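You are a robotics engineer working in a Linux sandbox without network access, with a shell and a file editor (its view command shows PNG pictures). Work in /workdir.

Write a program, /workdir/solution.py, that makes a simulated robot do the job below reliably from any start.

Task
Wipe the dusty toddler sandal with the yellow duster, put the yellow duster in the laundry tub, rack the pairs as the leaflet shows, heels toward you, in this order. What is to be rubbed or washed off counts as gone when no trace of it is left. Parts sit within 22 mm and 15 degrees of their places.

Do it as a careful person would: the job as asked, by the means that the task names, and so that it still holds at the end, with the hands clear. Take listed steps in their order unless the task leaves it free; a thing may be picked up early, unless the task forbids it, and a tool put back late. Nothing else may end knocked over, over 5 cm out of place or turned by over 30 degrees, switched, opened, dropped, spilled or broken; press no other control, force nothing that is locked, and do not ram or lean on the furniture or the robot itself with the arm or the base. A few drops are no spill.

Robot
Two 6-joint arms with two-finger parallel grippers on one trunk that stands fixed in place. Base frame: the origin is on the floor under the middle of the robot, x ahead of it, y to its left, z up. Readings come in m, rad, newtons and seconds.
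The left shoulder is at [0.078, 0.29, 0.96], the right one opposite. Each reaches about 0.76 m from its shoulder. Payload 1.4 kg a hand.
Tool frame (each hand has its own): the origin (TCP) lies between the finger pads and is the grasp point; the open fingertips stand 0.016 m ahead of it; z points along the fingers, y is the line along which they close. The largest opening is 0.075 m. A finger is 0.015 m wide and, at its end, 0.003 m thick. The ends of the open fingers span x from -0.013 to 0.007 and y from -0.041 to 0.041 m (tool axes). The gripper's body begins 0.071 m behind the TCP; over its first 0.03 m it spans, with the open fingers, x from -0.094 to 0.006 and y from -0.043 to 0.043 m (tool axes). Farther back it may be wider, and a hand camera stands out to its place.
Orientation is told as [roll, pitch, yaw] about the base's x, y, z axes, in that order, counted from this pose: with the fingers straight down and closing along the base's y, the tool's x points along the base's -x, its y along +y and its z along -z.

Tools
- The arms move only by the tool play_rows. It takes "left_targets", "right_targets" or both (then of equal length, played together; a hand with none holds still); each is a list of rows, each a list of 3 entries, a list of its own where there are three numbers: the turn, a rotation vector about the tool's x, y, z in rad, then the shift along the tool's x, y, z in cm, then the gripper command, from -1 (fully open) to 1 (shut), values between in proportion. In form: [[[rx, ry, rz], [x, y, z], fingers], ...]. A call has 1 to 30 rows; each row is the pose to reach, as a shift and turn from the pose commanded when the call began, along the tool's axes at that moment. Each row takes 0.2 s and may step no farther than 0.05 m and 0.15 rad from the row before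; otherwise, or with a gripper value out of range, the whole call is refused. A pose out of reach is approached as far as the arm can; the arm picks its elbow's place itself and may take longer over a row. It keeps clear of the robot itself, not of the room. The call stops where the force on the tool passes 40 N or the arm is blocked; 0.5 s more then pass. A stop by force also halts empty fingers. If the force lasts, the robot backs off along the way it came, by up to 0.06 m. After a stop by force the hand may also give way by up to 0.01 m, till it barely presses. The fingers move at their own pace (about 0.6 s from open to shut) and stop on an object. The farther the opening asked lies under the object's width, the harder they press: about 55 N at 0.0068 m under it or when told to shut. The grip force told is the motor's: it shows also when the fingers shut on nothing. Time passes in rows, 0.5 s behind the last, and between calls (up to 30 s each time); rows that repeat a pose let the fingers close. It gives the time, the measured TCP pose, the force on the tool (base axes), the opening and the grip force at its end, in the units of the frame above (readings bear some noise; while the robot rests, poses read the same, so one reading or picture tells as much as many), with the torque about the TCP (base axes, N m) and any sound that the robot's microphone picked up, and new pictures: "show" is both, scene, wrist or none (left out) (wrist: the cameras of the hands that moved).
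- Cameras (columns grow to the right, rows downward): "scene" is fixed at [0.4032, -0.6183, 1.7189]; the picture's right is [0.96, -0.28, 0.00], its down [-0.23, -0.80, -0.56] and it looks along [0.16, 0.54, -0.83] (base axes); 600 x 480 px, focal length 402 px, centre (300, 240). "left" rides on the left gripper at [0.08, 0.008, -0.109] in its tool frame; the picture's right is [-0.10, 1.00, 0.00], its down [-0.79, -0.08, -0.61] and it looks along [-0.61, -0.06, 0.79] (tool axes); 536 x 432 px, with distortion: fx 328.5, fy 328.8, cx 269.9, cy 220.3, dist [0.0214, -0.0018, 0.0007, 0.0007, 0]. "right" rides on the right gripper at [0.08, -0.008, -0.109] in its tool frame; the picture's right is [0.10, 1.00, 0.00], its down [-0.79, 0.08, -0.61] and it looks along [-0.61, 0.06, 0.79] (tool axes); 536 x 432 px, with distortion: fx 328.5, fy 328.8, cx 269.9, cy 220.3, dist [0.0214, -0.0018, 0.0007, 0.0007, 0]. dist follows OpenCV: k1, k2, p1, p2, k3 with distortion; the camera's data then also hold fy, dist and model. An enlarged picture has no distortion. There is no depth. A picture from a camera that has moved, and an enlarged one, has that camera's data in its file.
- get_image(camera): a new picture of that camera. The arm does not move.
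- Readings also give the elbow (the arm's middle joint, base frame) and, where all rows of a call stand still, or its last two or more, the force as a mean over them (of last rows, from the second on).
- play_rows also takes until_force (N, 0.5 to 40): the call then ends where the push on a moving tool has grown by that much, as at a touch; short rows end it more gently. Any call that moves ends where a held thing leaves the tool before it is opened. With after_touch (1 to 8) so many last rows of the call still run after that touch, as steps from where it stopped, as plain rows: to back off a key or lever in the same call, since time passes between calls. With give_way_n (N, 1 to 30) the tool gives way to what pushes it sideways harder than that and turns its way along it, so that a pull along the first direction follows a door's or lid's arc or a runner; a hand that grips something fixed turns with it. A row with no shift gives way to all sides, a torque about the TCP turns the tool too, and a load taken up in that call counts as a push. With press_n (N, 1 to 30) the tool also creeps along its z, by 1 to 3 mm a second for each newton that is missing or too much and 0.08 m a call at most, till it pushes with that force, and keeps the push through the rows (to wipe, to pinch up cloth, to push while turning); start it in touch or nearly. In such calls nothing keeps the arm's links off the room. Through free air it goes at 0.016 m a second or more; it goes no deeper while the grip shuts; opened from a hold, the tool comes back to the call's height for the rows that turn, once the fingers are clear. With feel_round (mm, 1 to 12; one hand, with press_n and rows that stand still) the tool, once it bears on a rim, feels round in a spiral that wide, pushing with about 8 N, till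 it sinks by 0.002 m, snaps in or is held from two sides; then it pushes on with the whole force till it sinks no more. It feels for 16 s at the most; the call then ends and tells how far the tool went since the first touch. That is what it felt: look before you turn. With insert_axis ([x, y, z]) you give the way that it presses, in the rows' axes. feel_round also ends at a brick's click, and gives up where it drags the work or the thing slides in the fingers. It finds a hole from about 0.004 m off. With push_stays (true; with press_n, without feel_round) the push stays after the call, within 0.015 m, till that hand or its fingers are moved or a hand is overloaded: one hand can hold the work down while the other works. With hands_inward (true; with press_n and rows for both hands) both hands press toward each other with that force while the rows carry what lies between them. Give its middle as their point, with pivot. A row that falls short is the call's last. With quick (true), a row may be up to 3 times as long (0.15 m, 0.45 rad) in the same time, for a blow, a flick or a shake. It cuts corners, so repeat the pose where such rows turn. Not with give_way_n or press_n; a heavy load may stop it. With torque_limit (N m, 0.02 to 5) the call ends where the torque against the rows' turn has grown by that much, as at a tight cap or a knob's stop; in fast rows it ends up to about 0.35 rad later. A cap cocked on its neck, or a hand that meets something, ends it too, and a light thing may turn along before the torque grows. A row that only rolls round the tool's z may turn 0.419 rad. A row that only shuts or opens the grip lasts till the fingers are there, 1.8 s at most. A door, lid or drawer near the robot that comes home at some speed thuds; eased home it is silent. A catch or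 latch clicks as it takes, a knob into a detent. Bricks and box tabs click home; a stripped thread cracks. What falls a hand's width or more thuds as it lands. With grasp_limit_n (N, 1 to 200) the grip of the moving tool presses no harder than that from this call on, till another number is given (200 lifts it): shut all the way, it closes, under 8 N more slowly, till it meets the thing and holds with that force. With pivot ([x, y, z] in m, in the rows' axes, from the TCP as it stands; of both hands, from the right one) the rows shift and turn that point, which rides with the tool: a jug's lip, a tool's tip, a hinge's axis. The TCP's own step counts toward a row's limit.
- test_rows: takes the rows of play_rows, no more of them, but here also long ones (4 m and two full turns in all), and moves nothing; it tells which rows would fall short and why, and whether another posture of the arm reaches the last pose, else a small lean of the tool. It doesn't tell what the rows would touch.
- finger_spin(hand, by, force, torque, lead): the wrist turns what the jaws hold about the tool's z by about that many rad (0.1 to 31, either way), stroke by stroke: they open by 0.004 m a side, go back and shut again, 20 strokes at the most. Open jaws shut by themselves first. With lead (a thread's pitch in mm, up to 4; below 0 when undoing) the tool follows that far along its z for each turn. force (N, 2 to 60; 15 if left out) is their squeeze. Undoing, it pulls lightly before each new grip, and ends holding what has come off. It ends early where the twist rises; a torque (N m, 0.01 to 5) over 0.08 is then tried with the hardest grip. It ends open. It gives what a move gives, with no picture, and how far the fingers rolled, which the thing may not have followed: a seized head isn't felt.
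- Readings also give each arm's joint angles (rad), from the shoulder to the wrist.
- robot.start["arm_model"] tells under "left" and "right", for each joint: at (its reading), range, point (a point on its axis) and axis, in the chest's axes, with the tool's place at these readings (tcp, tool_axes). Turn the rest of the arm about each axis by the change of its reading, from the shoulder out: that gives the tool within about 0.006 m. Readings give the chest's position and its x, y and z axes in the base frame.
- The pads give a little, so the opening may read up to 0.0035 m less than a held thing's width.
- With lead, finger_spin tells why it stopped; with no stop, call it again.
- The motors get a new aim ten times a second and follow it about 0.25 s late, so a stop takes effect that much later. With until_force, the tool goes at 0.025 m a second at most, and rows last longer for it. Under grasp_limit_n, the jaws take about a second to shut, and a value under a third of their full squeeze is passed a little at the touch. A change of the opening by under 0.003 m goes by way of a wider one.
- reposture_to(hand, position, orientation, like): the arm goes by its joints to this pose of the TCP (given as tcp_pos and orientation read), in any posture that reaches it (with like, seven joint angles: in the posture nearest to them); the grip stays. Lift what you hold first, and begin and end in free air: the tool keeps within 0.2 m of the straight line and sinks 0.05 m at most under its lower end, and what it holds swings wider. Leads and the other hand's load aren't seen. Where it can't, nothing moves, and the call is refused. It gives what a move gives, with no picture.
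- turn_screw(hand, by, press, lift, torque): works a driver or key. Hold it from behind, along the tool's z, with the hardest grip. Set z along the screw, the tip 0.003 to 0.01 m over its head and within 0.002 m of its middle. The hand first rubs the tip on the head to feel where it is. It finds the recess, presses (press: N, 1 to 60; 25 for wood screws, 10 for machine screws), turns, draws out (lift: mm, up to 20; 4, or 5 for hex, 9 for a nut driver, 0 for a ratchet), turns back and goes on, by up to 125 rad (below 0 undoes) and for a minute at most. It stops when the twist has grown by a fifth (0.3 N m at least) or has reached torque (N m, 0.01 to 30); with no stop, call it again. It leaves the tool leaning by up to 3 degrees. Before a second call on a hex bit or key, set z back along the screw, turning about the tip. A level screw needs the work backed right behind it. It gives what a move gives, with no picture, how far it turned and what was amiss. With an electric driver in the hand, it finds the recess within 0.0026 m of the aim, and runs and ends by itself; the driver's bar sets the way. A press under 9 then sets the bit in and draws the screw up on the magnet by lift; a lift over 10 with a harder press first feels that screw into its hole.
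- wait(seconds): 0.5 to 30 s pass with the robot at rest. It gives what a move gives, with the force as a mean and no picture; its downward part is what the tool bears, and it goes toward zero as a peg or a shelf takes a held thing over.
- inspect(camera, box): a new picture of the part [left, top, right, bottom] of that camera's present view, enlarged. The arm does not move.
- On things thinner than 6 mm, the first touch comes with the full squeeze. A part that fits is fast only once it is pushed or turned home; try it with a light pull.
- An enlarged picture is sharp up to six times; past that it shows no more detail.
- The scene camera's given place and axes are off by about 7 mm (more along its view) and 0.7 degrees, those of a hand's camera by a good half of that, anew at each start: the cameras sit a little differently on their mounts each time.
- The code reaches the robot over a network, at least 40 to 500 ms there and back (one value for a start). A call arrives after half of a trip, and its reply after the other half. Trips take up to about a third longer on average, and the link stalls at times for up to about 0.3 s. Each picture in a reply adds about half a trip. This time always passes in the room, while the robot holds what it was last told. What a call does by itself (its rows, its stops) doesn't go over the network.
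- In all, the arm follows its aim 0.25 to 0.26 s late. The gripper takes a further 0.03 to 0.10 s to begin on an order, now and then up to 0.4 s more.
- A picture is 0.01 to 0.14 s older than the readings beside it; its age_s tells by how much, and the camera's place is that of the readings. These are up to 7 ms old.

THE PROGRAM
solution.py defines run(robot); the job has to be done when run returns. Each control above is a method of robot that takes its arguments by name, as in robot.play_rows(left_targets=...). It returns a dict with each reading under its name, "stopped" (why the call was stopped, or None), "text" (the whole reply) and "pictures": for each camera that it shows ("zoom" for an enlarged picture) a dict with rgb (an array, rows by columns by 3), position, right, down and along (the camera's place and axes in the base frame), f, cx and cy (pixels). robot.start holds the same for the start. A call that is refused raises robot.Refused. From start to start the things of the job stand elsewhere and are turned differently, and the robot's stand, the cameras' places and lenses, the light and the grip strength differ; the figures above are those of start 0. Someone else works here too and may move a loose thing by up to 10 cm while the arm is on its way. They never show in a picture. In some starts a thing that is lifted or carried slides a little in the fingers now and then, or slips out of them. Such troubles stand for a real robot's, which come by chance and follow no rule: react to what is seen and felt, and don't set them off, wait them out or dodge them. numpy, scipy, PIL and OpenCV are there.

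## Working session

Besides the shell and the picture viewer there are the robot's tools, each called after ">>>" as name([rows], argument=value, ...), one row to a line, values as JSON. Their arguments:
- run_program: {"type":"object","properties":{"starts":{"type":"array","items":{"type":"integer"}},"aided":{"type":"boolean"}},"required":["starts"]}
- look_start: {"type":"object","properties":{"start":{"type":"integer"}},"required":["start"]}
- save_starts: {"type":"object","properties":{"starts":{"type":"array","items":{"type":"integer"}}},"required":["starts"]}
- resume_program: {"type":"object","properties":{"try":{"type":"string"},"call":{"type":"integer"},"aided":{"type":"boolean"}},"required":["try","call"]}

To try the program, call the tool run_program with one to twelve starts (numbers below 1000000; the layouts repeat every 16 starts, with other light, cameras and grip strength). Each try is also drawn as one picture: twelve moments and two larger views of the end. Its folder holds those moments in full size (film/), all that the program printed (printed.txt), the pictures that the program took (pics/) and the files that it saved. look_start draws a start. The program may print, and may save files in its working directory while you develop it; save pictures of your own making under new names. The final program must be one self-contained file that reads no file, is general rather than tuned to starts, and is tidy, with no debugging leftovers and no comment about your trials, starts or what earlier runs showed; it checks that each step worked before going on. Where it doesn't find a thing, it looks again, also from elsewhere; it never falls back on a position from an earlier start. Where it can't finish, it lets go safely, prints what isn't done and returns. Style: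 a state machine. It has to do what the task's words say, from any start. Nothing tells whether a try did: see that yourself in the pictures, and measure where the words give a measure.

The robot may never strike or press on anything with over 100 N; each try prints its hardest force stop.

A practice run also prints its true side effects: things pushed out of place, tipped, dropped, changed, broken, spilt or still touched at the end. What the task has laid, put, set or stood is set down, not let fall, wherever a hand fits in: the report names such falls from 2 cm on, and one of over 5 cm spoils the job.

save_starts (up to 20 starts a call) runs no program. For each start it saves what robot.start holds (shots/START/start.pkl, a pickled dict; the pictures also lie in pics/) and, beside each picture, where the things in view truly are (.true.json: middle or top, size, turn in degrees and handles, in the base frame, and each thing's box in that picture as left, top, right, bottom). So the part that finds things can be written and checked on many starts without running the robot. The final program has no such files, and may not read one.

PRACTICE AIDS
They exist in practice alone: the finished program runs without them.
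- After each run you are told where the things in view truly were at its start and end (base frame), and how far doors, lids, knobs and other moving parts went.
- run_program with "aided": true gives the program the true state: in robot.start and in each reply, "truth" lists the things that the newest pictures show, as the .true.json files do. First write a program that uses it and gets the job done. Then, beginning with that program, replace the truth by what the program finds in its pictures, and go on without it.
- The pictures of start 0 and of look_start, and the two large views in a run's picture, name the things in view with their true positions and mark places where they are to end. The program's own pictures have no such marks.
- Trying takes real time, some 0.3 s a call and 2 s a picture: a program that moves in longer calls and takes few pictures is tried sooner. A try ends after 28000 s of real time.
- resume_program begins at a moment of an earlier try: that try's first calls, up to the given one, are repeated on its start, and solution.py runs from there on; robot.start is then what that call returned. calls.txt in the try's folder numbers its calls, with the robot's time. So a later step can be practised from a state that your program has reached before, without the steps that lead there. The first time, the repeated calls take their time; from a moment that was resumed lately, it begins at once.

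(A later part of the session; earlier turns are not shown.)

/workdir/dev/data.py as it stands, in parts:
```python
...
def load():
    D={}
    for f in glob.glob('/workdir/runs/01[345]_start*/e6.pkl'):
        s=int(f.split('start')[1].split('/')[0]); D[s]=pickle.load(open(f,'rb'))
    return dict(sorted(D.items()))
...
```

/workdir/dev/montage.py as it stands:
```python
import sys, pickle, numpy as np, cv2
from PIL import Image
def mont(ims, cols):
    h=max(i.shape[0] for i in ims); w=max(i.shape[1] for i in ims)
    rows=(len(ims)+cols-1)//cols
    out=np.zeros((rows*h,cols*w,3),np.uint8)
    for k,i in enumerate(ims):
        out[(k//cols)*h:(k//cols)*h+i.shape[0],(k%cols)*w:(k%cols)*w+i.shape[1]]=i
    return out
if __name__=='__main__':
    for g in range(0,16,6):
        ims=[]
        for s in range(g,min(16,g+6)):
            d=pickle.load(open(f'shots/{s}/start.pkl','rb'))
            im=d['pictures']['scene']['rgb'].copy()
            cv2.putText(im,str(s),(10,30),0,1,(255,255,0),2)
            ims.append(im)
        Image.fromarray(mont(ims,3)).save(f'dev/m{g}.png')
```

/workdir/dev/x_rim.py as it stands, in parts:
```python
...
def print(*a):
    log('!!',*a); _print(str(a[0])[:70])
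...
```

View /workdir/dev/a.png

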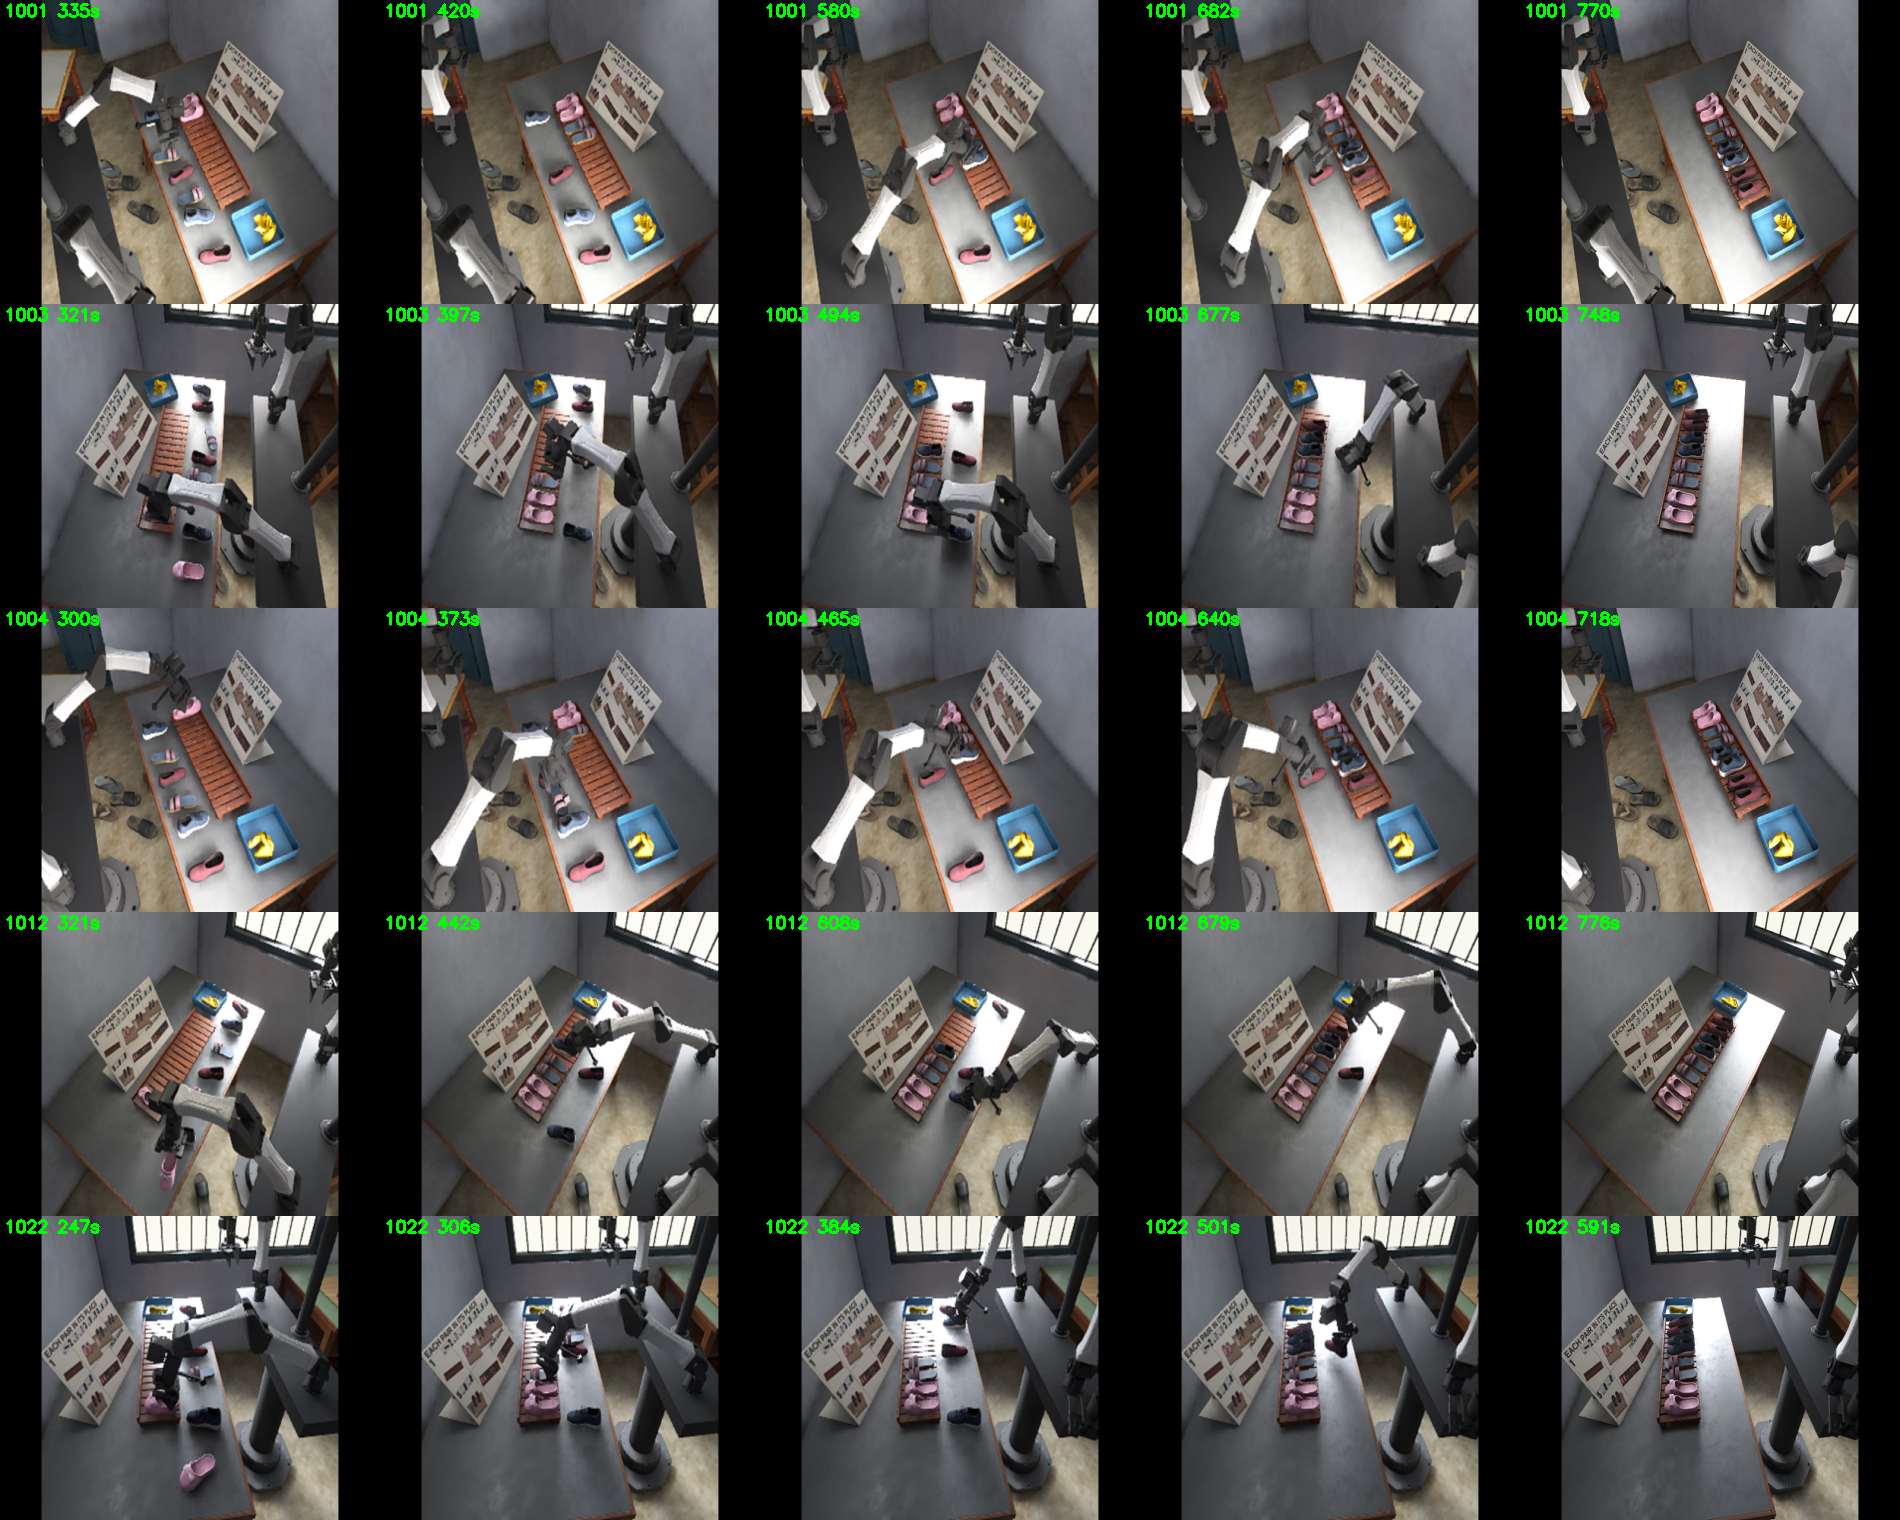

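>>> run_program(starts=[500000,271825,733202,918403,64004,352005,807206,129607,440011,615210,28813,976014])

```text
start 500000: the program ran to its end; ended at 830 s after 479 calls; force stops 0; side effects: none; picture: runs/047_start500000/film.png
truly, at the start (base frame, m): yellow duster middle [0.732, 0.449, 0.751]; dusty toddler sandal middle [0.521, 0.126, 0.763], turned -97.0 degrees; tub top [0.771, -0.413, 0.744], turned -70.0 degrees; toddler clog middle [0.52, 0.223, 0.765], turned -83.0 degrees; toddler clog middle [0.504, 0.455, 0.765], turned -33.0 degrees; toddler sandal middle [0.528, -0.106, 0.763], turned 67.0 degrees; toddler trainer middle [0.533, -0.252, 0.775], turned -93.0 degrees; toddler trainer middle [0.537, 0.326, 0.775], turned -94.0 degrees; toddler slip-on middle [0.544, -0.433, 0.767], turned 56.0 degrees; toddler slip-on middle [0.539, 0.028, 0.767], turned -101.0 degrees
truly, at the end (base frame, m): yellow duster middle [0.79, -0.399, 0.762]; dusty toddler sandal middle [0.715, 0.152, 0.803], turned -91.0 degrees; tub top [0.771, -0.413, 0.744], turned -70.0 degrees; toddler clog middle [0.715, 0.302, 0.805], turned -90.0 degrees; toddler clog middle [0.716, 0.237, 0.805], turned -89.0 degrees; toddler sandal middle [0.715, 0.085, 0.803], turned -90.0 degrees; toddler trainer middle [0.705, 0.006, 0.815], turned -90.0 degrees; toddler trainer middle [0.716, -0.056, 0.815], turned -86.0 degrees; toddler slip-on middle [0.715, -0.135, 0.807], turned -90.0 degrees; toddler slip-on middle [0.714, -0.206, 0.807], turned -91.0 degrees
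PLACE: the left hand was stopped: stopped in row 7 (left hand): the held thing left the tool; the commanded pose is now the measured one
Done.

start 271825: the program ran to its end; ended at 857 s after 521 calls; force stops 0; side effects: none; picture: runs/047_start271825/film.png
truly, at the start (base frame, m): yellow duster middle [0.732, 0.449, 0.751]; dusty toddler sandal middle [0.529, 0.118, 0.763], turned -88.0 degrees; tub top [0.75, -0.403, 0.744], turned -61.0 degrees; toddler clog middle [0.549, 0.209, 0.765], turned -90.0 degrees; toddler clog middle [0.545, 0.459, 0.765], turned 58.0 degrees; toddler sandal middle [0.531, -0.112, 0.763], turned -94.0 degrees; toddler trainer middle [0.527, -0.207, 0.775], turned -99.0 degrees; toddler trainer middle [0.542, 0.339, 0.775], turned -99.0 degrees; toddler slip-on middle [0.467, -0.333, 0.767], turned 44.0 degrees; toddler slip-on middle [0.515, -0.019, 0.767], turned -92.0 degrees
truly, at the end (base frame, m): yellow duster middle [0.74, -0.411, 0.76]; dusty toddler sandal middle [0.712, 0.155, 0.803], turned -89.0 degrees; tub top [0.75, -0.403, 0.744], turned -61.0 degrees; toddler clog middle [0.716, 0.303, 0.805], turned -89.0 degrees; toddler clog middle [0.712, 0.236, 0.805], turned -90.0 degrees; toddler sandal middle [0.715, 0.087, 0.803], turned -90.0 degrees; toddler trainer middle [0.711, 0.01, 0.815], turned -91.0 degrees; toddler trainer middle [0.711, -0.053, 0.815], turned -88.0 degrees; toddler slip-on middle [0.719, -0.135, 0.807], turned -88.0 degrees; toddler slip-on middle [0.717, -0.202, 0.807], turned -90.0 degrees
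PLACE: the left hand was stopped: stopped in row 7 (left hand): the held thing left the tool; the commanded pose is now the measured one
Done.

start 733202: the program ran to its end; ended at 1930 s after 677 calls; force stops 0; side effects: tr clog r on the floor; picture: runs/047_start733202/film.png
truly, at the start (base frame, m): yellow duster middle [0.732, 0.449, 0.751]; dusty toddler sandal middle [0.525, 0.122, 0.763], turned -79.0 degrees; tub top [0.784, -0.41, 0.744], turned -99.0 degrees; toddler clog middle [0.524, 0.219, 0.765], turned -89.0 degrees; toddler clog middle [0.528, 0.456, 0.765], turned 26.0 degrees; toddler sandal middle [0.543, -0.097, 0.763], turned -86.0 degrees; toddler trainer middle [0.533, -0.205, 0.775], turned -77.0 degrees; toddler trainer middle [0.534, 0.301, 0.775], turned -100.0 degrees; toddler slip-on middle [0.511, -0.378, 0.767], turned -68.0 degrees; toddler slip-on middle [0.522, -0.001, 0.767], turned 78.0 degrees
truly, at the end (base frame, m): yellow duster middle [0.765, -0.396, 0.761]; dusty toddler sandal middle [0.525, 0.122, 0.763], turned -78.0 degrees; tub top [0.784, -0.41, 0.744], turned -99.0 degrees; toddler clog middle [0.717, 0.303, 0.805], turned -90.0 degrees; toddler clog middle [0.187, 0.213, 0.049], turned 45.0 degrees; toddler sandal middle [0.543, -0.097, 0.763], turned -86.0 degrees; toddler trainer middle [0.533, -0.205, 0.775], turned -77.0 degrees; toddler trainer middle [0.534, 0.301, 0.775], turned -100.0 degrees; toddler slip-on middle [0.511, -0.378, 0.767], turned -68.0 degrees; toddler slip-on middle [0.522, -0.001, 0.767], turned 78.0 degrees
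PLACE: the left hand was stopped: stopped in row 6 (left hand): the held thing left the tool; the commanded pose is now the measured one
LOOK_AROUND: not to be found: right clog
LOOK_AROUND: not to be found: right clog
LOOK_AROUND: not to be found: right clog
LOOK_AROUND: not to be found: right clog
LOOK_AROUND: not to be found: right clog
LOOK_AROUND: not to be found: right clog
LOOK_AROUND: not to be found: right clog
LOOK_AROUND: not to be found: right clog
Not done: the right clog is not racked; the left sandal is not racked; the right sandal is not racked; the left trainer is not racked; the right trainer is not racked; the left slip-on is not racked; the right slip-on is not racked

start 918403: the program ran to its end; ended at 647 s after 392 calls; force stops 0; side effects: none; picture: runs/047_start918403/film.png
truly, at the start (base frame, m): yellow duster middle [0.732, 0.449, 0.751]; dusty toddler sandal middle [0.522, 0.124, 0.763], turned -88.0 degrees; tub top [0.761, -0.412, 0.744], turned -91.0 degrees; toddler clog middle [0.518, 0.228, 0.765], turned -92.0 degrees; toddler clog middle [0.5, 0.522, 0.765], turned -100.0 degrees; toddler sandal middle [0.497, -0.127, 0.763], turned -87.0 degrees; toddler trainer middle [0.529, -0.225, 0.775], turned -88.0 degrees; toddler trainer middle [0.522, 0.332, 0.775], turned -118.0 degrees; toddler slip-on middle [0.584, -0.383, 0.767], turned 151.0 degrees; toddler slip-on middle [0.517, 0.028, 0.767], turned -100.0 degrees
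truly, at the end (base frame, m): yellow duster middle [0.751, -0.422, 0.763]; dusty toddler sandal middle [0.715, 0.157, 0.803], turned -89.0 degrees; tub top [0.761, -0.412, 0.744], turned -91.0 degrees; toddler clog middle [0.714, 0.303, 0.805], turned -90.0 degrees; toddler clog middle [0.716, 0.237, 0.805], turned -90.0 degrees; toddler sandal middle [0.712, 0.085, 0.803], turned -93.0 degrees; toddler trainer middle [0.714, 0.013, 0.815], turned -88.0 degrees; toddler trainer middle [0.713, -0.057, 0.815], turned -89.0 degrees; toddler slip-on middle [0.718, -0.133, 0.807], turned -89.0 degrees; toddler slip-on middle [0.718, -0.201, 0.807], turned -89.0 degrees
Done.

start 64004: the program ran to its end; ended at 816 s after 485 calls; force stops 0; side effects: none; picture: runs/047_start64004/film.png
truly, at the start (base frame, m): yellow duster middle [0.732, 0.449, 0.751]; dusty toddler sandal middle [0.521, 0.136, 0.763], turned -90.0 degrees; tub top [0.776, -0.411, 0.744], turned -93.0 degrees; toddler clog middle [0.538, 0.223, 0.765], turned -83.0 degrees; toddler clog middle [0.473, 0.469, 0.765], turned 18.0 degrees; toddler sandal middle [0.542, -0.143, 0.763], turned -85.0 degrees; toddler trainer middle [0.559, -0.306, 0.775], turned -89.0 degrees; toddler trainer middle [0.522, 0.322, 0.775], turned -74.0 degrees; toddler slip-on middle [0.569, -0.457, 0.767], turned -117.0 degrees; toddler slip-on middle [0.533, 0.006, 0.767], turned -63.0 degrees
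truly, at the end (base frame, m): yellow duster middle [0.754, -0.396, 0.762]; dusty toddler sandal middle [0.713, 0.155, 0.803], turned -89.0 degrees; tub top [0.776, -0.411, 0.744], turned -93.0 degrees; toddler clog middle [0.715, 0.305, 0.805], turned -88.0 degrees; toddler clog middle [0.714, 0.234, 0.805], turned -90.0 degrees; toddler sandal middle [0.714, 0.087, 0.803], turned -90.0 degrees; toddler trainer middle [0.719, 0.007, 0.815], turned -89.0 degrees; toddler trainer middle [0.714, -0.055, 0.815], turned -89.0 degrees; toddler slip-on middle [0.717, -0.138, 0.807], turned -89.0 degrees; toddler slip-on middle [0.713, -0.204, 0.807], turned -91.0 degrees
PLACE: the right hand was stopped: stopped in row 8 (right hand): the held thing left the tool; the commanded pose is now the measured one
PLACE: the right hand was stopped: stopped in row 5 (right hand): the held thing left the tool; the commanded pose is now the measured one
PLACE: the right hand was stopped: stopped in row 8 (right hand): the held thing left the tool; the commanded pose is now the measured one
Done.

start 352005: the program ran to its end; ended at 683 s after 410 calls; force stops 0; side effects: none; picture: runs/047_start352005/film.png
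truly, at the start (base frame, m): yellow duster middle [0.732, 0.449, 0.751]; dusty toddler sandal middle [0.515, 0.106, 0.763], turned -81.0 degrees; tub top [0.677, -0.401, 0.744], turned -83.0 degrees; toddler clog middle [0.522, 0.211, 0.765], turned -84.0 degrees; toddler clog middle [0.519, 0.477, 0.765], turned -112.0 degrees; toddler sandal middle [0.501, -0.087, 0.763], turned 74.0 degrees; toddler trainer middle [0.532, -0.221, 0.775], turned -88.0 degrees; toddler trainer middle [0.529, 0.35, 0.775], turned -76.0 degrees; toddler slip-on middle [0.501, -0.393, 0.767], turned -7.0 degrees; toddler slip-on middle [0.546, 0.007, 0.767], turned -86.0 degrees
truly, at the end (base frame, m): yellow duster middle [0.683, -0.379, 0.765]; dusty toddler sandal middle [0.714, 0.155, 0.803], turned -89.0 degrees; tub top [0.677, -0.401, 0.744], turned -83.0 degrees; toddler clog middle [0.713, 0.302, 0.805], turned -90.0 degrees; toddler clog middle [0.717, 0.235, 0.805], turned -91.0 degrees; toddler sandal middle [0.721, 0.085, 0.803], turned -89.0 degrees; toddler trainer middle [0.713, 0.009, 0.815], turned -91.0 degrees; toddler trainer middle [0.712, -0.055, 0.815], turned -87.0 degrees; toddler slip-on middle [0.713, -0.133, 0.807], turned -89.0 degrees; toddler slip-on middle [0.718, -0.199, 0.807], turned -88.0 degrees
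Done.

start 807206: the program ran to its end; ended at 798 s after 436 calls; force stops 0; side effects: none; picture: runs/047_start807206/film.png
truly, at the start (base frame, m): yellow duster middle [0.732, 0.449, 0.751]; dusty toddler sandal middle [0.52, 0.111, 0.763], turned -97.0 degrees; tub top [0.786, -0.39, 0.744], turned -98.0 degrees; toddler clog middle [0.543, 0.21, 0.765], turned -78.0 degrees; toddler clog middle [0.522, 0.486, 0.765], turned -3.0 degrees; toddler sandal middle [0.538, -0.096, 0.763], turned -94.0 degrees; toddler trainer middle [0.531, -0.213, 0.775], turned -106.0 degrees; toddler trainer middle [0.536, 0.307, 0.775], turned -99.0 degrees; toddler slip-on middle [0.551, -0.392, 0.767], turned -58.0 degrees; toddler slip-on middle [0.533, -0.01, 0.767], turned -85.0 degrees
truly, at the end (base frame, m): yellow duster middle [0.766, -0.394, 0.762]; dusty toddler sandal middle [0.713, 0.157, 0.803], turned -89.0 degrees; tub top [0.786, -0.39, 0.744], turned -98.0 degrees; toddler clog middle [0.714, 0.303, 0.805], turned -91.0 degrees; toddler clog middle [0.716, 0.235, 0.805], turned -89.0 degrees; toddler sandal middle [0.717, 0.086, 0.803], turned -91.0 degrees; toddler trainer middle [0.712, 0.009, 0.815], turned -90.0 degrees; toddler trainer middle [0.716, -0.055, 0.815], turned -88.0 degrees; toddler slip-on middle [0.718, -0.136, 0.807], turned -89.0 degrees; toddler slip-on middle [0.712, -0.204, 0.807], turned -90.0 degrees
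Done.

start 129607: the program ran to its end; ended at 789 s after 423 calls; force stops 0; side effects: none; picture: runs/047_start129607/film.png
truly, at the start (base frame, m): yellow duster middle [0.732, 0.449, 0.751]; dusty toddler sandal middle [0.52, 0.118, 0.763], turned -101.0 degrees; tub top [0.743, -0.406, 0.744], turned -84.0 degrees; toddler clog middle [0.534, 0.208, 0.765], turned -89.0 degrees; toddler clog middle [0.55, 0.503, 0.765], turned 162.0 degrees; toddler sandal middle [0.54, -0.109, 0.763], turned -84.0 degrees; toddler trainer middle [0.534, -0.201, 0.775], turned -84.0 degrees; toddler trainer middle [0.517, 0.302, 0.775], turned -101.0 degrees; toddler slip-on middle [0.495, -0.361, 0.767], turned -7.0 degrees; toddler slip-on middle [0.517, 0.004, 0.767], turned -101.0 degrees
truly, at the end (base frame, m): yellow duster middle [0.747, -0.374, 0.756]; dusty toddler sandal middle [0.714, 0.156, 0.803], turned -88.0 degrees; tub top [0.743, -0.406, 0.744], turned -84.0 degrees; toddler clog middle [0.715, 0.3, 0.805], turned -89.0 degrees; toddler clog middle [0.712, 0.232, 0.805], turned -92.0 degrees; toddler sandal middle [0.714, 0.086, 0.803], turned -91.0 degrees; toddler trainer middle [0.714, 0.009, 0.815], turned -89.0 degrees; toddler trainer middle [0.716, -0.057, 0.815], turned -88.0 degrees; toddler slip-on middle [0.722, -0.136, 0.807], turned -90.0 degrees; toddler slip-on middle [0.718, -0.203, 0.807], turned -89.0 degrees
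PLACE: the left hand was stopped: stopped in row 6 (left hand): the held thing left the tool; the commanded pose is now the measured one
Done.

start 440011: the program ran to its end; ended at 715 s after 415 calls; force stops 0; side effects: none; picture: runs/047_start440011/film.png
truly, at the start (base frame, m): yellow duster middle [0.632, 0.349, 0.751]; dusty toddler sandal middle [0.441, -0.016, 0.763], turned -94.0 degrees; tub top [0.756, -0.49, 0.744], turned -59.0 degrees; toddler clog middle [0.432, 0.125, 0.765], turned -71.0 degrees; toddler clog middle [0.447, 0.363, 0.765], turned -86.0 degrees; toddler sandal middle [0.394, -0.229, 0.763], turned 21.0 degrees; toddler trainer middle [0.483, -0.528, 0.775], turned -121.0 degrees; toddler trainer middle [0.421, 0.227, 0.775], turned 89.0 degrees; toddler slip-on middle [0.464, -0.416, 0.767], turned -92.0 degrees; toddler slip-on middle [0.423, -0.103, 0.767], turned 88.0 degrees
truly, at the end (base frame, m): yellow duster middle [0.774, -0.504, 0.757]; dusty toddler sandal middle [0.611, 0.056, 0.803], turned -88.0 degrees; tub top [0.756, -0.49, 0.744], turned -59.0 degrees; toddler clog middle [0.611, 0.201, 0.805], turned -88.0 degrees; toddler clog middle [0.613, 0.135, 0.805], turned -91.0 degrees; toddler sandal middle [0.613, -0.014, 0.803], turned -90.0 degrees; toddler trainer middle [0.613, -0.089, 0.815], turned -89.0 degrees; toddler trainer middle [0.614, -0.156, 0.815], turned -89.0 degrees; toddler slip-on middle [0.615, -0.238, 0.807], turned -90.0 degrees; toddler slip-on middle [0.614, -0.302, 0.807], turned -90.0 degrees
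Done.

start 615210: the program ran to its end; ended at 761 s after 446 calls; force stops 0; side effects: none; picture: runs/047_start615210/film.png
truly, at the start (base frame, m): yellow duster middle [0.682, 0.399, 0.751]; dusty toddler sandal middle [0.469, 0.052, 0.763], turned -85.0 degrees; tub top [0.744, -0.46, 0.744], turned -96.0 degrees; toddler clog middle [0.499, 0.168, 0.765], turned -93.0 degrees; toddler clog middle [0.497, 0.475, 0.765], turned 69.0 degrees; toddler sandal middle [0.469, -0.173, 0.763], turned -90.0 degrees; toddler trainer middle [0.465, -0.274, 0.775], turned -94.0 degrees; toddler trainer middle [0.472, 0.266, 0.775], turned -89.0 degrees; toddler slip-on middle [0.535, -0.433, 0.767], turned 91.0 degrees; toddler slip-on middle [0.492, -0.041, 0.767], turned 81.0 degrees
truly, at the end (base frame, m): yellow duster middle [0.75, -0.478, 0.76]; dusty toddler sandal middle [0.663, 0.106, 0.803], turned -89.0 degrees; tub top [0.744, -0.46, 0.744], turned -96.0 degrees; toddler clog middle [0.663, 0.252, 0.805], turned -90.0 degrees; toddler clog middle [0.663, 0.185, 0.805], turned -90.0 degrees; toddler sandal middle [0.663, 0.038, 0.803], turned -90.0 degrees; toddler trainer middle [0.662, -0.041, 0.815], turned -89.0 degrees; toddler trainer middle [0.663, -0.107, 0.815], turned -91.0 degrees; toddler slip-on middle [0.663, -0.188, 0.807], turned -90.0 degrees; toddler slip-on middle [0.664, -0.256, 0.807], turned -91.0 degrees
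Done.

start 28813: the program ran to its end; ended at 710 s after 450 calls; force stops 0; side effects: none; picture: runs/047_start28813/film.png
truly, at the start (base frame, m): yellow duster middle [0.682, 0.399, 0.751]; dusty toddler sandal middle [0.488, 0.085, 0.763], turned -91.0 degrees; tub top [0.761, -0.43, 0.744], turned -75.0 degrees; toddler clog middle [0.491, 0.17, 0.765], turned -91.0 degrees; toddler clog middle [0.56, 0.486, 0.765], turned -9.0 degrees; toddler sandal middle [0.487, -0.14, 0.763], turned -84.0 degrees; toddler trainer middle [0.48, -0.297, 0.775], turned -61.0 degrees; toddler trainer middle [0.486, 0.255, 0.775], turned -90.0 degrees; toddler slip-on middle [0.553, -0.48, 0.767], turned 143.0 degrees; toddler slip-on middle [0.473, -0.038, 0.767], turned 67.0 degrees; toddler shoe rack middle [0.671, 0.0, 0.771], turned -90.0 degrees
truly, at the end (base frame, m): yellow duster middle [0.732, -0.422, 0.765]; dusty toddler sandal middle [0.663, 0.106, 0.803], turned -90.0 degrees; tub top [0.761, -0.43, 0.744], turned -75.0 degrees; toddler clog middle [0.662, 0.255, 0.805], turned -89.0 degrees; toddler clog middle [0.661, 0.185, 0.805], turned -90.0 degrees; toddler sandal middle [0.663, 0.035, 0.803], turned -89.0 degrees; toddler trainer middle [0.663, -0.042, 0.815], turned -90.0 degrees; toddler trainer middle [0.664, -0.104, 0.815], turned -90.0 degrees; toddler slip-on middle [0.666, -0.185, 0.807], turned -91.0 degrees; toddler slip-on middle [0.661, -0.252, 0.807], turned -90.0 degrees
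Done.

start 976014: the program ran to its end; ended at 614 s after 371 calls; force stops 0; side effects: none; picture: runs/047_start976014/film.png
truly, at the start (base frame, m): yellow duster middle [0.682, 0.399, 0.751]; dusty toddler sandal middle [0.472, 0.073, 0.763], turned -84.0 degrees; tub top [0.673, -0.444, 0.744], turned -95.0 degrees; toddler clog middle [0.469, 0.179, 0.765], turned -75.0 degrees; toddler clog middle [0.541, 0.473, 0.765], turned -63.0 degrees; toddler sandal middle [0.487, -0.162, 0.763], turned -88.0 degrees; toddler trainer middle [0.455, -0.293, 0.775], turned -100.0 degrees; toddler trainer middle [0.492, 0.295, 0.775], turned -109.0 degrees; toddler slip-on middle [0.482, -0.424, 0.767], turned -138.0 degrees; toddler slip-on middle [0.481, -0.071, 0.767], turned 90.0 degrees
truly, at the end (base frame, m): yellow duster middle [0.72, -0.462, 0.761]; dusty toddler sandal middle [0.664, 0.106, 0.803], turned -89.0 degrees; tub top [0.673, -0.444, 0.744], turned -95.0 degrees; toddler clog middle [0.66, 0.255, 0.805], turned -89.0 degrees; toddler clog middle [0.671, 0.183, 0.805], turned -91.0 degrees; toddler sandal middle [0.667, 0.034, 0.803], turned -89.0 degrees; toddler trainer middle [0.662, -0.042, 0.815], turned -91.0 degrees; toddler trainer middle [0.659, -0.1, 0.815], turned -90.0 degrees; toddler slip-on middle [0.666, -0.188, 0.807], turned -90.0 degrees; toddler slip-on middle [0.659, -0.252, 0.807], turned -89.0 degrees
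Done.
```

```bash
cd /workdir && ls runs/047_start733202/film && python3 - <<'EOF'
import glob,json
J=sorted(glob.glob('runs/047_start733202/pics/*.json'),key=lambda f:int(f.split('/')[-1].split('_')[0]))
for j in J[:80]:
    n=j.split('/')[-1]
    if int(n.split('_')[0])>150 and int(n.split('_')[0])<275: print(n, json.load(open(j))['position'], json.load(open(j))['along'])
EOF
awk '$1>175 && $1<235' runs/047_start733202/calls.txt | tr '\n' ';'
```

```text
00_0s.png
01_50s.png
02_102s.png
03_162s.png
04_258s.png
05_420s.png
06_668s.png
07_846s.png
08_1057s.png
09_1307s.png
10_1627s.png
11_1930s.png
163_zoom.json [0.25, 0.6601, 1.6497] [0.3388, -0.5648, -0.7525]
164_zoom.json [0.25, 0.6601, 1.6497] [0.3388, -0.5648, -0.7525]
165_zoom.json [0.25, 0.6601, 1.6497] [0.3388, -0.5648, -0.7525]
174_zoom.json [0.25, 0.6601, 1.6497] [0.3388, -0.5648, -0.7525]
175_zoom.json [0.25, 0.6601, 1.6497] [0.3388, -0.5648, -0.7525]
179_zoom.json [0.25, 0.6601, 1.6497] [0.3388, -0.5648, -0.7525]
185_zoom.json [0.25, 0.6601, 1.6497] [0.3388, -0.5648, -0.7525]
186_zoom.json [0.25, 0.6601, 1.6497] [0.3388, -0.5648, -0.7525]
189_left.json [0.427, 0.2161, 0.9615] [0.6252, -0.0597, -0.7781]
191_left.json [0.3523, 0.225, 0.848] [0.9735, -0.0494, -0.2234]
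211_left.json [0.5017, 0.3051, 0.946] [0.9339, -0.048, -0.3543]
212_zoom.json [0.25, 0.6601, 1.6497] [0.3388, -0.5648, -0.7525]
213_zoom.json [0.25, 0.6601, 1.6497] [0.3388, -0.5648, -0.7525]
216_left.json [0.5732, 0.3757, 0.9633] [-0.2337, 0.5721, -0.7862]
218_left.json [0.5766, 0.3495, 0.9247] [-0.2272, 0.5582, -0.798]
236_left.json [0.4192, 0.4277, 0.9576] [0.6989, -0.0486, -0.7136]
237_zoom.json [0.25, 0.6601, 1.6497] [0.3388, -0.5648, -0.7525]
238_zoom.json [0.25, 0.6601, 1.6497] [0.3388, -0.5648, -0.7525]
240_left.json [0.4253, 0.4289, 0.9577] [0.7005, -0.0464, -0.7122]
243_left.json [0.3696, 0.4387, 0.8484] [0.9744, -0.0555, -0.2178]
251_zoom.json [0.25, 0.6601, 1.6497] [0.3388, -0.5648, -0.7525]
252_zoom.json [0.25, 0.6601, 1.6497] [0.3388, -0.5648, -0.7525]
255_left.json [0.3857, 0.4304, 0.9849] [0.699, -0.0487, -0.7135]
257_left.json [0.3873, 0.448, 0.993] [0.6283, -0.047, -0.7765]
259_left.json [0.3886, 0.2682, 0.9923] [0.629, -0.0486, -0.7758]
261_left.json [0.4599, 0.4499, 0.9384] [0.9331, -0.0401, -0.3572]
264_left.json [0.4838, 0.2671, 0.9487] [0.8981, -0.0494, -0.4369]
266_left.json [0.3677, 0.0867, 0.9853] [0.6929, -0.0531, -0.7191]
268_left.json [0.4612, 0.0883, 0.9395] [0.9315, -0.0498, -0.3604]
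271_left.json [0.2919, -0.0919, 0.9514] [0.8966, -0.0525, -0.4398]
273_left.json [0.4384, -0.0889, 0.9324] [0.9539, 0.0815, -0.2889]
176 318.7 s play_rows;177 319.7 s play_rows;178 320.5 s inspect;179 320.9 s inspect;180 325.4 s play_rows;181 326.4 s play_rows;182 328.1 s play_rows;183 329.1 s play_rows;184 330.8 s play_rows;185 332.3 s play_rows;186 333.5 s play_rows;187 335.0 s play_rows;188 336.4 s play_rows;189 340.2 s play_rows;190 341.4 s play_rows;191 342.6 s play_rows;192 343.9 s play_rows;193 345.1 s play_rows;194 346.2 s play_rows;195 347.3 s play_rows;196 348.8 s play_rows;197 350.4 s play_rows;198 351.9 s play_rows;199 353.0 s play_rows;200 353.9 s play_rows;201 355.0 s inspect;202 355.4 s inspect;203 356.9 s play_rows;204 357.8 s play_rows;205 360.4 s play_rows;206 361.3 s play_rows;207 363.0 s play_rows;208 364.7 s play_rows;209 365.6 s play_rows;210 367.2 s play_rows;211 370.1 s play_rows;212 371.5 s play_rows;213 374.2 s play_rows;214 374.4 s inspect;215 374.8 s inspect;216 393.8 s play_rows;217 394.7 s play_rows;218 398.2 s play_rows;219 399.1 s play_rows;220 402.8 s play_rows;221 403.8 s play_rows;222 410.3 s play_rows;223 411.4 s play_rows;224 419.5 s play_rows;225 420.4 s play_rows;226 428.9 s play_rows;227 429.9 s play_rows;228 438.8 s play_rows;229 439.7 s play_rows;230 446.4 s play_rows;231 447.3 s play_rows;232 454.8 s play_rows;233 455.7 s play_rows;234 462.6 s play_rows;
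```

View /workdir/runs/047_start733202/film.png

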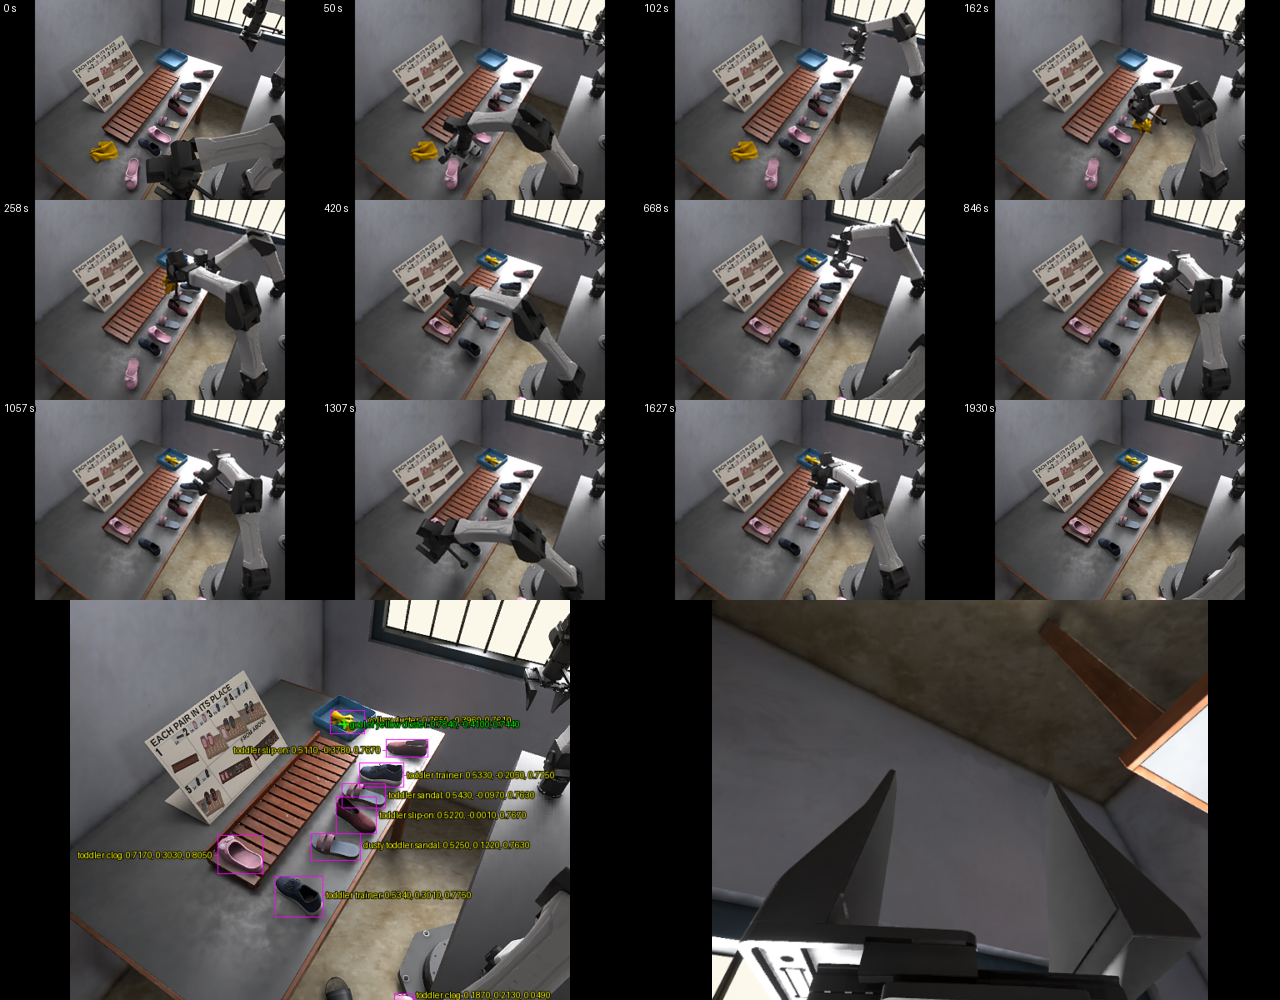

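```bash
cd /workdir && python3 - <<'EOF'
import cv2,glob,numpy as np
r='runs/047_start733202/pics/'
ims=[]
for n in (236,237,240,243,251,255):
    im=cv2.imread(glob.glob(r+f'{n}_*.png')[0]); im=cv2.resize(im,(560,450)); im=(255*(im/255.)**.8).astype(np.uint8); cv2.putText(im,str(n),(5,20),0,.7,(0,255,0),2); ims.append(im)
cv2.imwrite('dev/a.png',np.vstack([np.hstack(ims[:3]),np.hstack(ims[3:])]))
EOF
ls runs | sed 's/_start.*//' | uniq -c | tr '\n' ' '; grep -l "left the tool" runs/0[234]*/printed.txt | tr '\n' ' '; cat dev/dbg.py; cat dev/util.py
```

```text
      1 002       1 003       1 004       1 005       1 006       1 007       1 008       1 009       1 010       1 011       1 012       2 013      12 014       2 015       1 016       1 017       1 018       4 019       4 020      12 021      12 022       4 023       2 024      12 025      12 026      12 031       6 032      12 033      10 034       1 035       1 036       1 037       8 038      12 039       8 040       6 041       6 042       6 043      12 044      12 045      12 046      12 047 runs/020_start5/printed.txt runs/022_start19/printed.txt runs/022_start28/printed.txt runs/022_start29/printed.txt runs/022_start30/printed.txt runs/024_start30/printed.txt runs/025_start23/printed.txt runs/025_start28/printed.txt runs/025_start29/printed.txt runs/025_start32/printed.txt runs/026_start36/printed.txt runs/033_start48/printed.txt runs/033_start51/printed.txt runs/033_start62/printed.txt runs/034_start72/printed.txt runs/038_start67/printed.txt runs/038_start68/printed.txt runs/038_start76/printed.txt runs/039_start80/printed.txt runs/039_start83/printed.txt runs/041_start93/printed.txt runs/044_start44/printed.txt runs/045_start1000/printed.txt runs/045_start1001/printed.txt runs/045_start1003/printed.txt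 runs/045_start1004/printed.txt runs/047_start129607/printed.txt runs/047_start271825/printed.txt runs/047_start500000/printed.txt runs/047_start64004/printed.txt runs/047_start733202/printed.txt 

# ======== development only
import pickle, time, traceback
np.set_printoptions(precision=4, suppress=True, linewidth=200)
LOG=open('log.txt','w')
def log(*a): LOG.write(' '.join(str(x) for x in a)+'\n'); LOG.flush()
def mm(v): return (np.asarray(v)*1000).round().astype(int).tolist()
class Rec:
    def __init__(s,robot): s.r=robot; s.start=robot.start; s.Refused=robot.Refused; s.n=0; s.calls=[]; s.truth=robot.start.get('truth'); s.t=0
    def __getattr__(s,name):
        def f(**k):
            r=getattr(s.r,name)(**k); s.n+=1; s.t=r.get('time_s',s.t)
            s.calls.append((s.n,name,{a:b for a,b in k.items() if 'targets' not in a},{a:b for a,b in r.items() if a not in('pictures',)}))
            if r.get('truth'): s.truth=r['truth']
            if r.get('stopped'): log('   STOP',s.n,r['stopped'])
            snd=[l for l in r.get('text','').split('\n') if 'sound' in l or 'heard' in l]
            if snd: log('   SOUND',s.n,snd)
            return r
        return f
def kname(shoe): return shoe.name.split()[1]
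def tpose(t): return np.array([t['centre'][0],t['centre'][1],t['centre'][2]-t['size'][2]/2,np.radians(t["yaw"]+90),0,0])
def truth_of(R,shoe,p):
    T=[t for t in (R.truth or []) if kname(shoe) in t['name'] and 'centre' in t and 'size' in t]
    if not T: return '-'
    t=min(T,key=lambda t:np.linalg.norm(np.array(t['centre'][:2])-p[:2])); q=tpose(t)
    return f"true{mm(q[:3])} {np.degrees(wrap(q[3])):.0f} tilt{t['tilt']} d{mm(p[:2]-q[:2])} {np.degrees(wrap(p[3]-q[3])):.0f}"
SNAP=[]
def snap(job,tag):
    SNAP.append(dict(n=job.robot.n,tag=tag,poses={t.name:None if t.pose is None else t.pose.copy() for t in [job.scene.rack,job.scene.tub,job.scene.duster,job.scene.leaflet]+job.scene.shoes},
        arms={a.side:dict(faults=a.faults.copy(),doubt=a.doubt.copy(),mount=a.mount,wanted=a.wanted.copy(),ordered=a.ordered.copy(),opening=a.opening) for a in job.arms},ground=job.scene.ground,sway=getattr(job.scene,'sway',None),
        flags={k:v for k,v in job.__dict__.items() if isinstance(v,(int,bool,float,np.bool_))}))
def wrap_method(cls,name,after=None,before=None):
    f=getattr(cls,name)
    def g(self,*a,**k):
        b=before(self,*a,**k) if before else None
        r=f(self,*a,**k)
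        if after: after(self,r,b,*a,**k)
        return r
    setattr(cls,name,g)
JOB=[]
for st in State:
    if hasattr(Job,st.name.lower()):
        def before(job,st=st):
            m=job.move; extra=''
            if st.name=='APPROACH': extra=f"{m.shoe.name} {m.grasp.arm.side} tilt{np.degrees(m.grasp.tilt):.0f} st{m.grasp.point[0]} roll{np.degrees(m.grasp.roll):.0f} f{m.grasp.facing:.0f} -> {mm(m.target[:3])} {np.degrees(m.target[3]):.0f} cost{m.cost:.2f}"
            log(f"{job.robot.n} t{job.robot.t:.0f} {st.name}",extra); snap(job,st.name)
        wrap_method(Job,st.name.lower(),before=before)
def after_sight(sc,r,b,arm,subject=None,**k):
    fits=r[1]
    log(f"   sight#{sc.robot.n} {arm.side} q{mm(arm.faults[[0,3,4,5]])} w{mm(arm.faults[6:9])} inn{mm(arm.inn)}",' '.join(f"{t.name[0]}{t.name.split()[-1][:2]}:{merit(f):.1f}/{f.share:.1f}" for t,f in fits.items()))
    if subject: log(f"     {subject.name} moved{mm(fits[subject].pose[:2]-b[:2])} {np.degrees(wrap(fits[subject].pose[3]-b[3])):.0f} {np.degrees(fits[subject].pose[4:]).round() if askew(fits[subject].pose) else str()}",truth_of(sc.robot,subject,fits[subject].pose))
def before_sight(sc,arm,subject=None,**k):
    snap(JOB[0],('sight',arm.side,subject.name if subject else None)); return subject.pose.copy() if subject else None
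wrap_method(Scene,'sight',after_sight,before_sight)
wrap_method(Arm,'learn',lambda a,r,b,sway,sp:setattr(a,'inn',sway))
def after_survey(sc,r,b,cover):
    lost=[f"{t.name} {merit(f):.1f}/{f.share:.1f}->{merit(t.last_fit):.1f}/{t.last_fit.share:.1f} {1000*apart(f.pose,t.last_fit.pose):.0f}" for t,d,f in [(t,d,f or t.last_fit) for t,d,f in b] if t.doubtful and not d and t.last_fit]
    if lost: log('   doubt',lost)
wrap_method(Scene,'survey',after_survey,lambda sc,cover:[(t,t.doubtful,t.last_fit) for t in sc.known()])
def after_search(sc,r,b):
    for s in b: log('   found',s.name,None if s.pose is None else truth_of(sc.robot,s,s.pose))
wrap_method(Scene,'search',after_search,lambda sc:sc.missing())
def after_find(sc,r,b,views,least):
    for s in r: log('   candidate',s.name,mm(s.pose[:3]),np.degrees(s.pose[3:]).round(),truth_of(sc.robot,s,s.pose))
wrap_method(Scene,'find_shoes',after_find)
wrap_method(Scene,'dust',lambda sc,r,b,view,s:'sandal' in s.name and log('   dust',r,truth_of(sc.robot,s,s.pose)))
def after_left(sc,r,b,view,shoe):
    e=unplaced(view.eye,shoe.pose); log(f"     leftness {shoe.name} y{shoe.pose[1]:.2f} {100*r:.1f} side{e[1]*1000:.0f} el{np.degrees(np.arctan2(e[2],-e[0])):.0f}")
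wrap_method(Scene,'leftness',after_left)
wrap_method(Job,'tell_feet',lambda j,r,b:r is State.SURVEY and log("   TOLD",[(l.pose[1]>r.pose[1])==(kname(l)=='sandal') for l,r in zip(j.scene.shoes[::2],j.scene.shoes[1::2]) if l.pose is not None and r.pose is not None],j.scene.sandal and j.scene.sandal.name))
def cheat(job,*a):
    if CHEAT:
        for l,r in zip(job.scene.shoes[::2],job.scene.shoes[1::2]):
            if (l.pose[1]>r.pose[1])!=(kname(l)=='sandal'): (l.pose,l.doubtful),(r.pose,r.doubtful)=(r.pose,r.doubtful),(l.pose,l.doubtful); l.last_fit=r.last_fit=None
def before_choose(job):
    if not job.lacking() and not hasattr(job,'cheated'): job.cheated=True; cheat(job)
wrap_method(Job,'choose',before=before_choose)
wrap_method(Arm,'settle',lambda a,r,b,p,*k,**kk:VERBOSE and log(f"   settle {a.side} {mm(b)}->{mm(a.position-p)} calls..{a.robot.n}"),lambda a,p,*k,**kk:a.position-p)
wrap_method(Arm,'grip',lambda a,r,b,o:log(f"   grip#{a.robot.n} {a.side} {o.name} w{a.width:.4f} at{mm(a.position)}"))
wrap_method(Arm,'release',lambda a,r,b,o:log(f"   release#{a.robot.n} {a.side} w{b[0]:.4f} at{mm(b[1])} moved{mm(a.position-b[1])}"),lambda a,o:(a.width,a.position))
wrap_method(Hands,'touch_down',lambda h,r,b,a,z,*k:log(f"   touch {1000*(a.position[2]-z):.0f} free{1000*r:.0f} lag{mm(a.position-a.aim)} calls..{a.robot.n}"))
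CHEAT=False; VERBOSE=True
_print=print
def print(*a):
    _print(*a); log('!!',*a); e=__import__('sys').exc_info()[1]
    if e is not None and not isinstance(e,Trouble): _print('BUG',traceback.format_exc()[-400:]); log(traceback.format_exc())
def run(robot):
    R=Rec(robot); t0=time.time(); c0=time.process_time()
    try:
        job=Job(R); JOB.append(job); setup(job); job.run()
    except Exception: _print(traceback.format_exc()[-900:]); log(traceback.format_exc())
    finally:
        log(f'end calls {R.n} sim {R.t:.0f} real {time.time()-t0:.0f} cpu {time.process_time()-c0:.0f} rss {__import__("resource").getrusage(0).ru_maxrss//1024}'); pickle.dump((R.calls,SNAP),open('rec.pkl','wb'))
def setup(job): pass
import numpy as np, cv2, pickle, json, glob, sys
from PIL import Image
from scipy.spatial.transform import Rotation as Rot
sys.path.insert(0,'/workdir/dev')
from montage import mont
np.set_printoptions(precision=4, suppress=True, linewidth=200)
def rv(v): return Rot.from_rotvec(np.asarray(v,float)).as_matrix()
def lg(R): return Rot.from_matrix(R).as_rotvec()
DOWN=np.diag([-1.,1,-1])
def readR(o): return Rot.from_euler('xyz',o).as_matrix()@DOWN
def px(cam,p):
    d=np.array(p)-cam['position']; z=d@cam['along']
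    return np.stack([cam['cx']+cam['f']*(d@cam['right'])/z, cam['cy']+cam['f']*(d@cam['down'])/z],-1)
def save(im,name='a'): Image.fromarray(np.clip(im,0,255).astype(np.uint8)).save(f'/workdir/dev/{name}.png')
def gam(im,g=0.6): return (255*(im/255.)**g).astype(np.uint8)
def poly(im,u,c,closed=False,t=1): cv2.polylines(im,[np.round(np.array(u)*16).astype(np.int32)],closed,c,t,cv2.LINE_AA,4)
def loadpic(f):
    c={k:(np.array(v) if isinstance(v,list) else v) for k,v in json.load(open(f[:-4]+'.json')).items()}
    c['rgb']=np.array(Image.open(f).convert('RGB')); return c
def topview(cam,c,yaw,z,L=0.09,W=0.045,res=0.00025):
    ya=np.radians(yaw+90); u=np.array([np.cos(ya),np.sin(ya),0]); v=np.array([-u[1],u[0],0])
    A,B=np.meshgrid(np.arange(L,-L,-res),np.arange(W,-W,-res),indexing='ij')
    P=np.array([c[0],c[1],z])+A[...,None]*u+B[...,None]*v
    m=px(cam,P).astype(np.float32)
    return cv2.remap(cam['rgb'],m[...,0],m[...,1],cv2.INTER_CUBIC)
def rec(run):
    """calls, snaps, {call number: picture file}"""
    calls,snaps=pickle.load(open(run+'/rec.pkl','rb'))
    files=[f for f in sorted(glob.glob(run+'/pics/*.png'),key=lambda f:int(f.split('/')[-1].split('_')[0])) if not f.split('/')[-1].startswith('000_')]
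    ns=[n for n,name,k,_ in calls if name in('inspect','get_image') or k.get('show')]
    if len(ns)!=len(files): print('mismatch',run,len(ns),len(files))
    return calls,snaps,dict(zip(ns,files))
```

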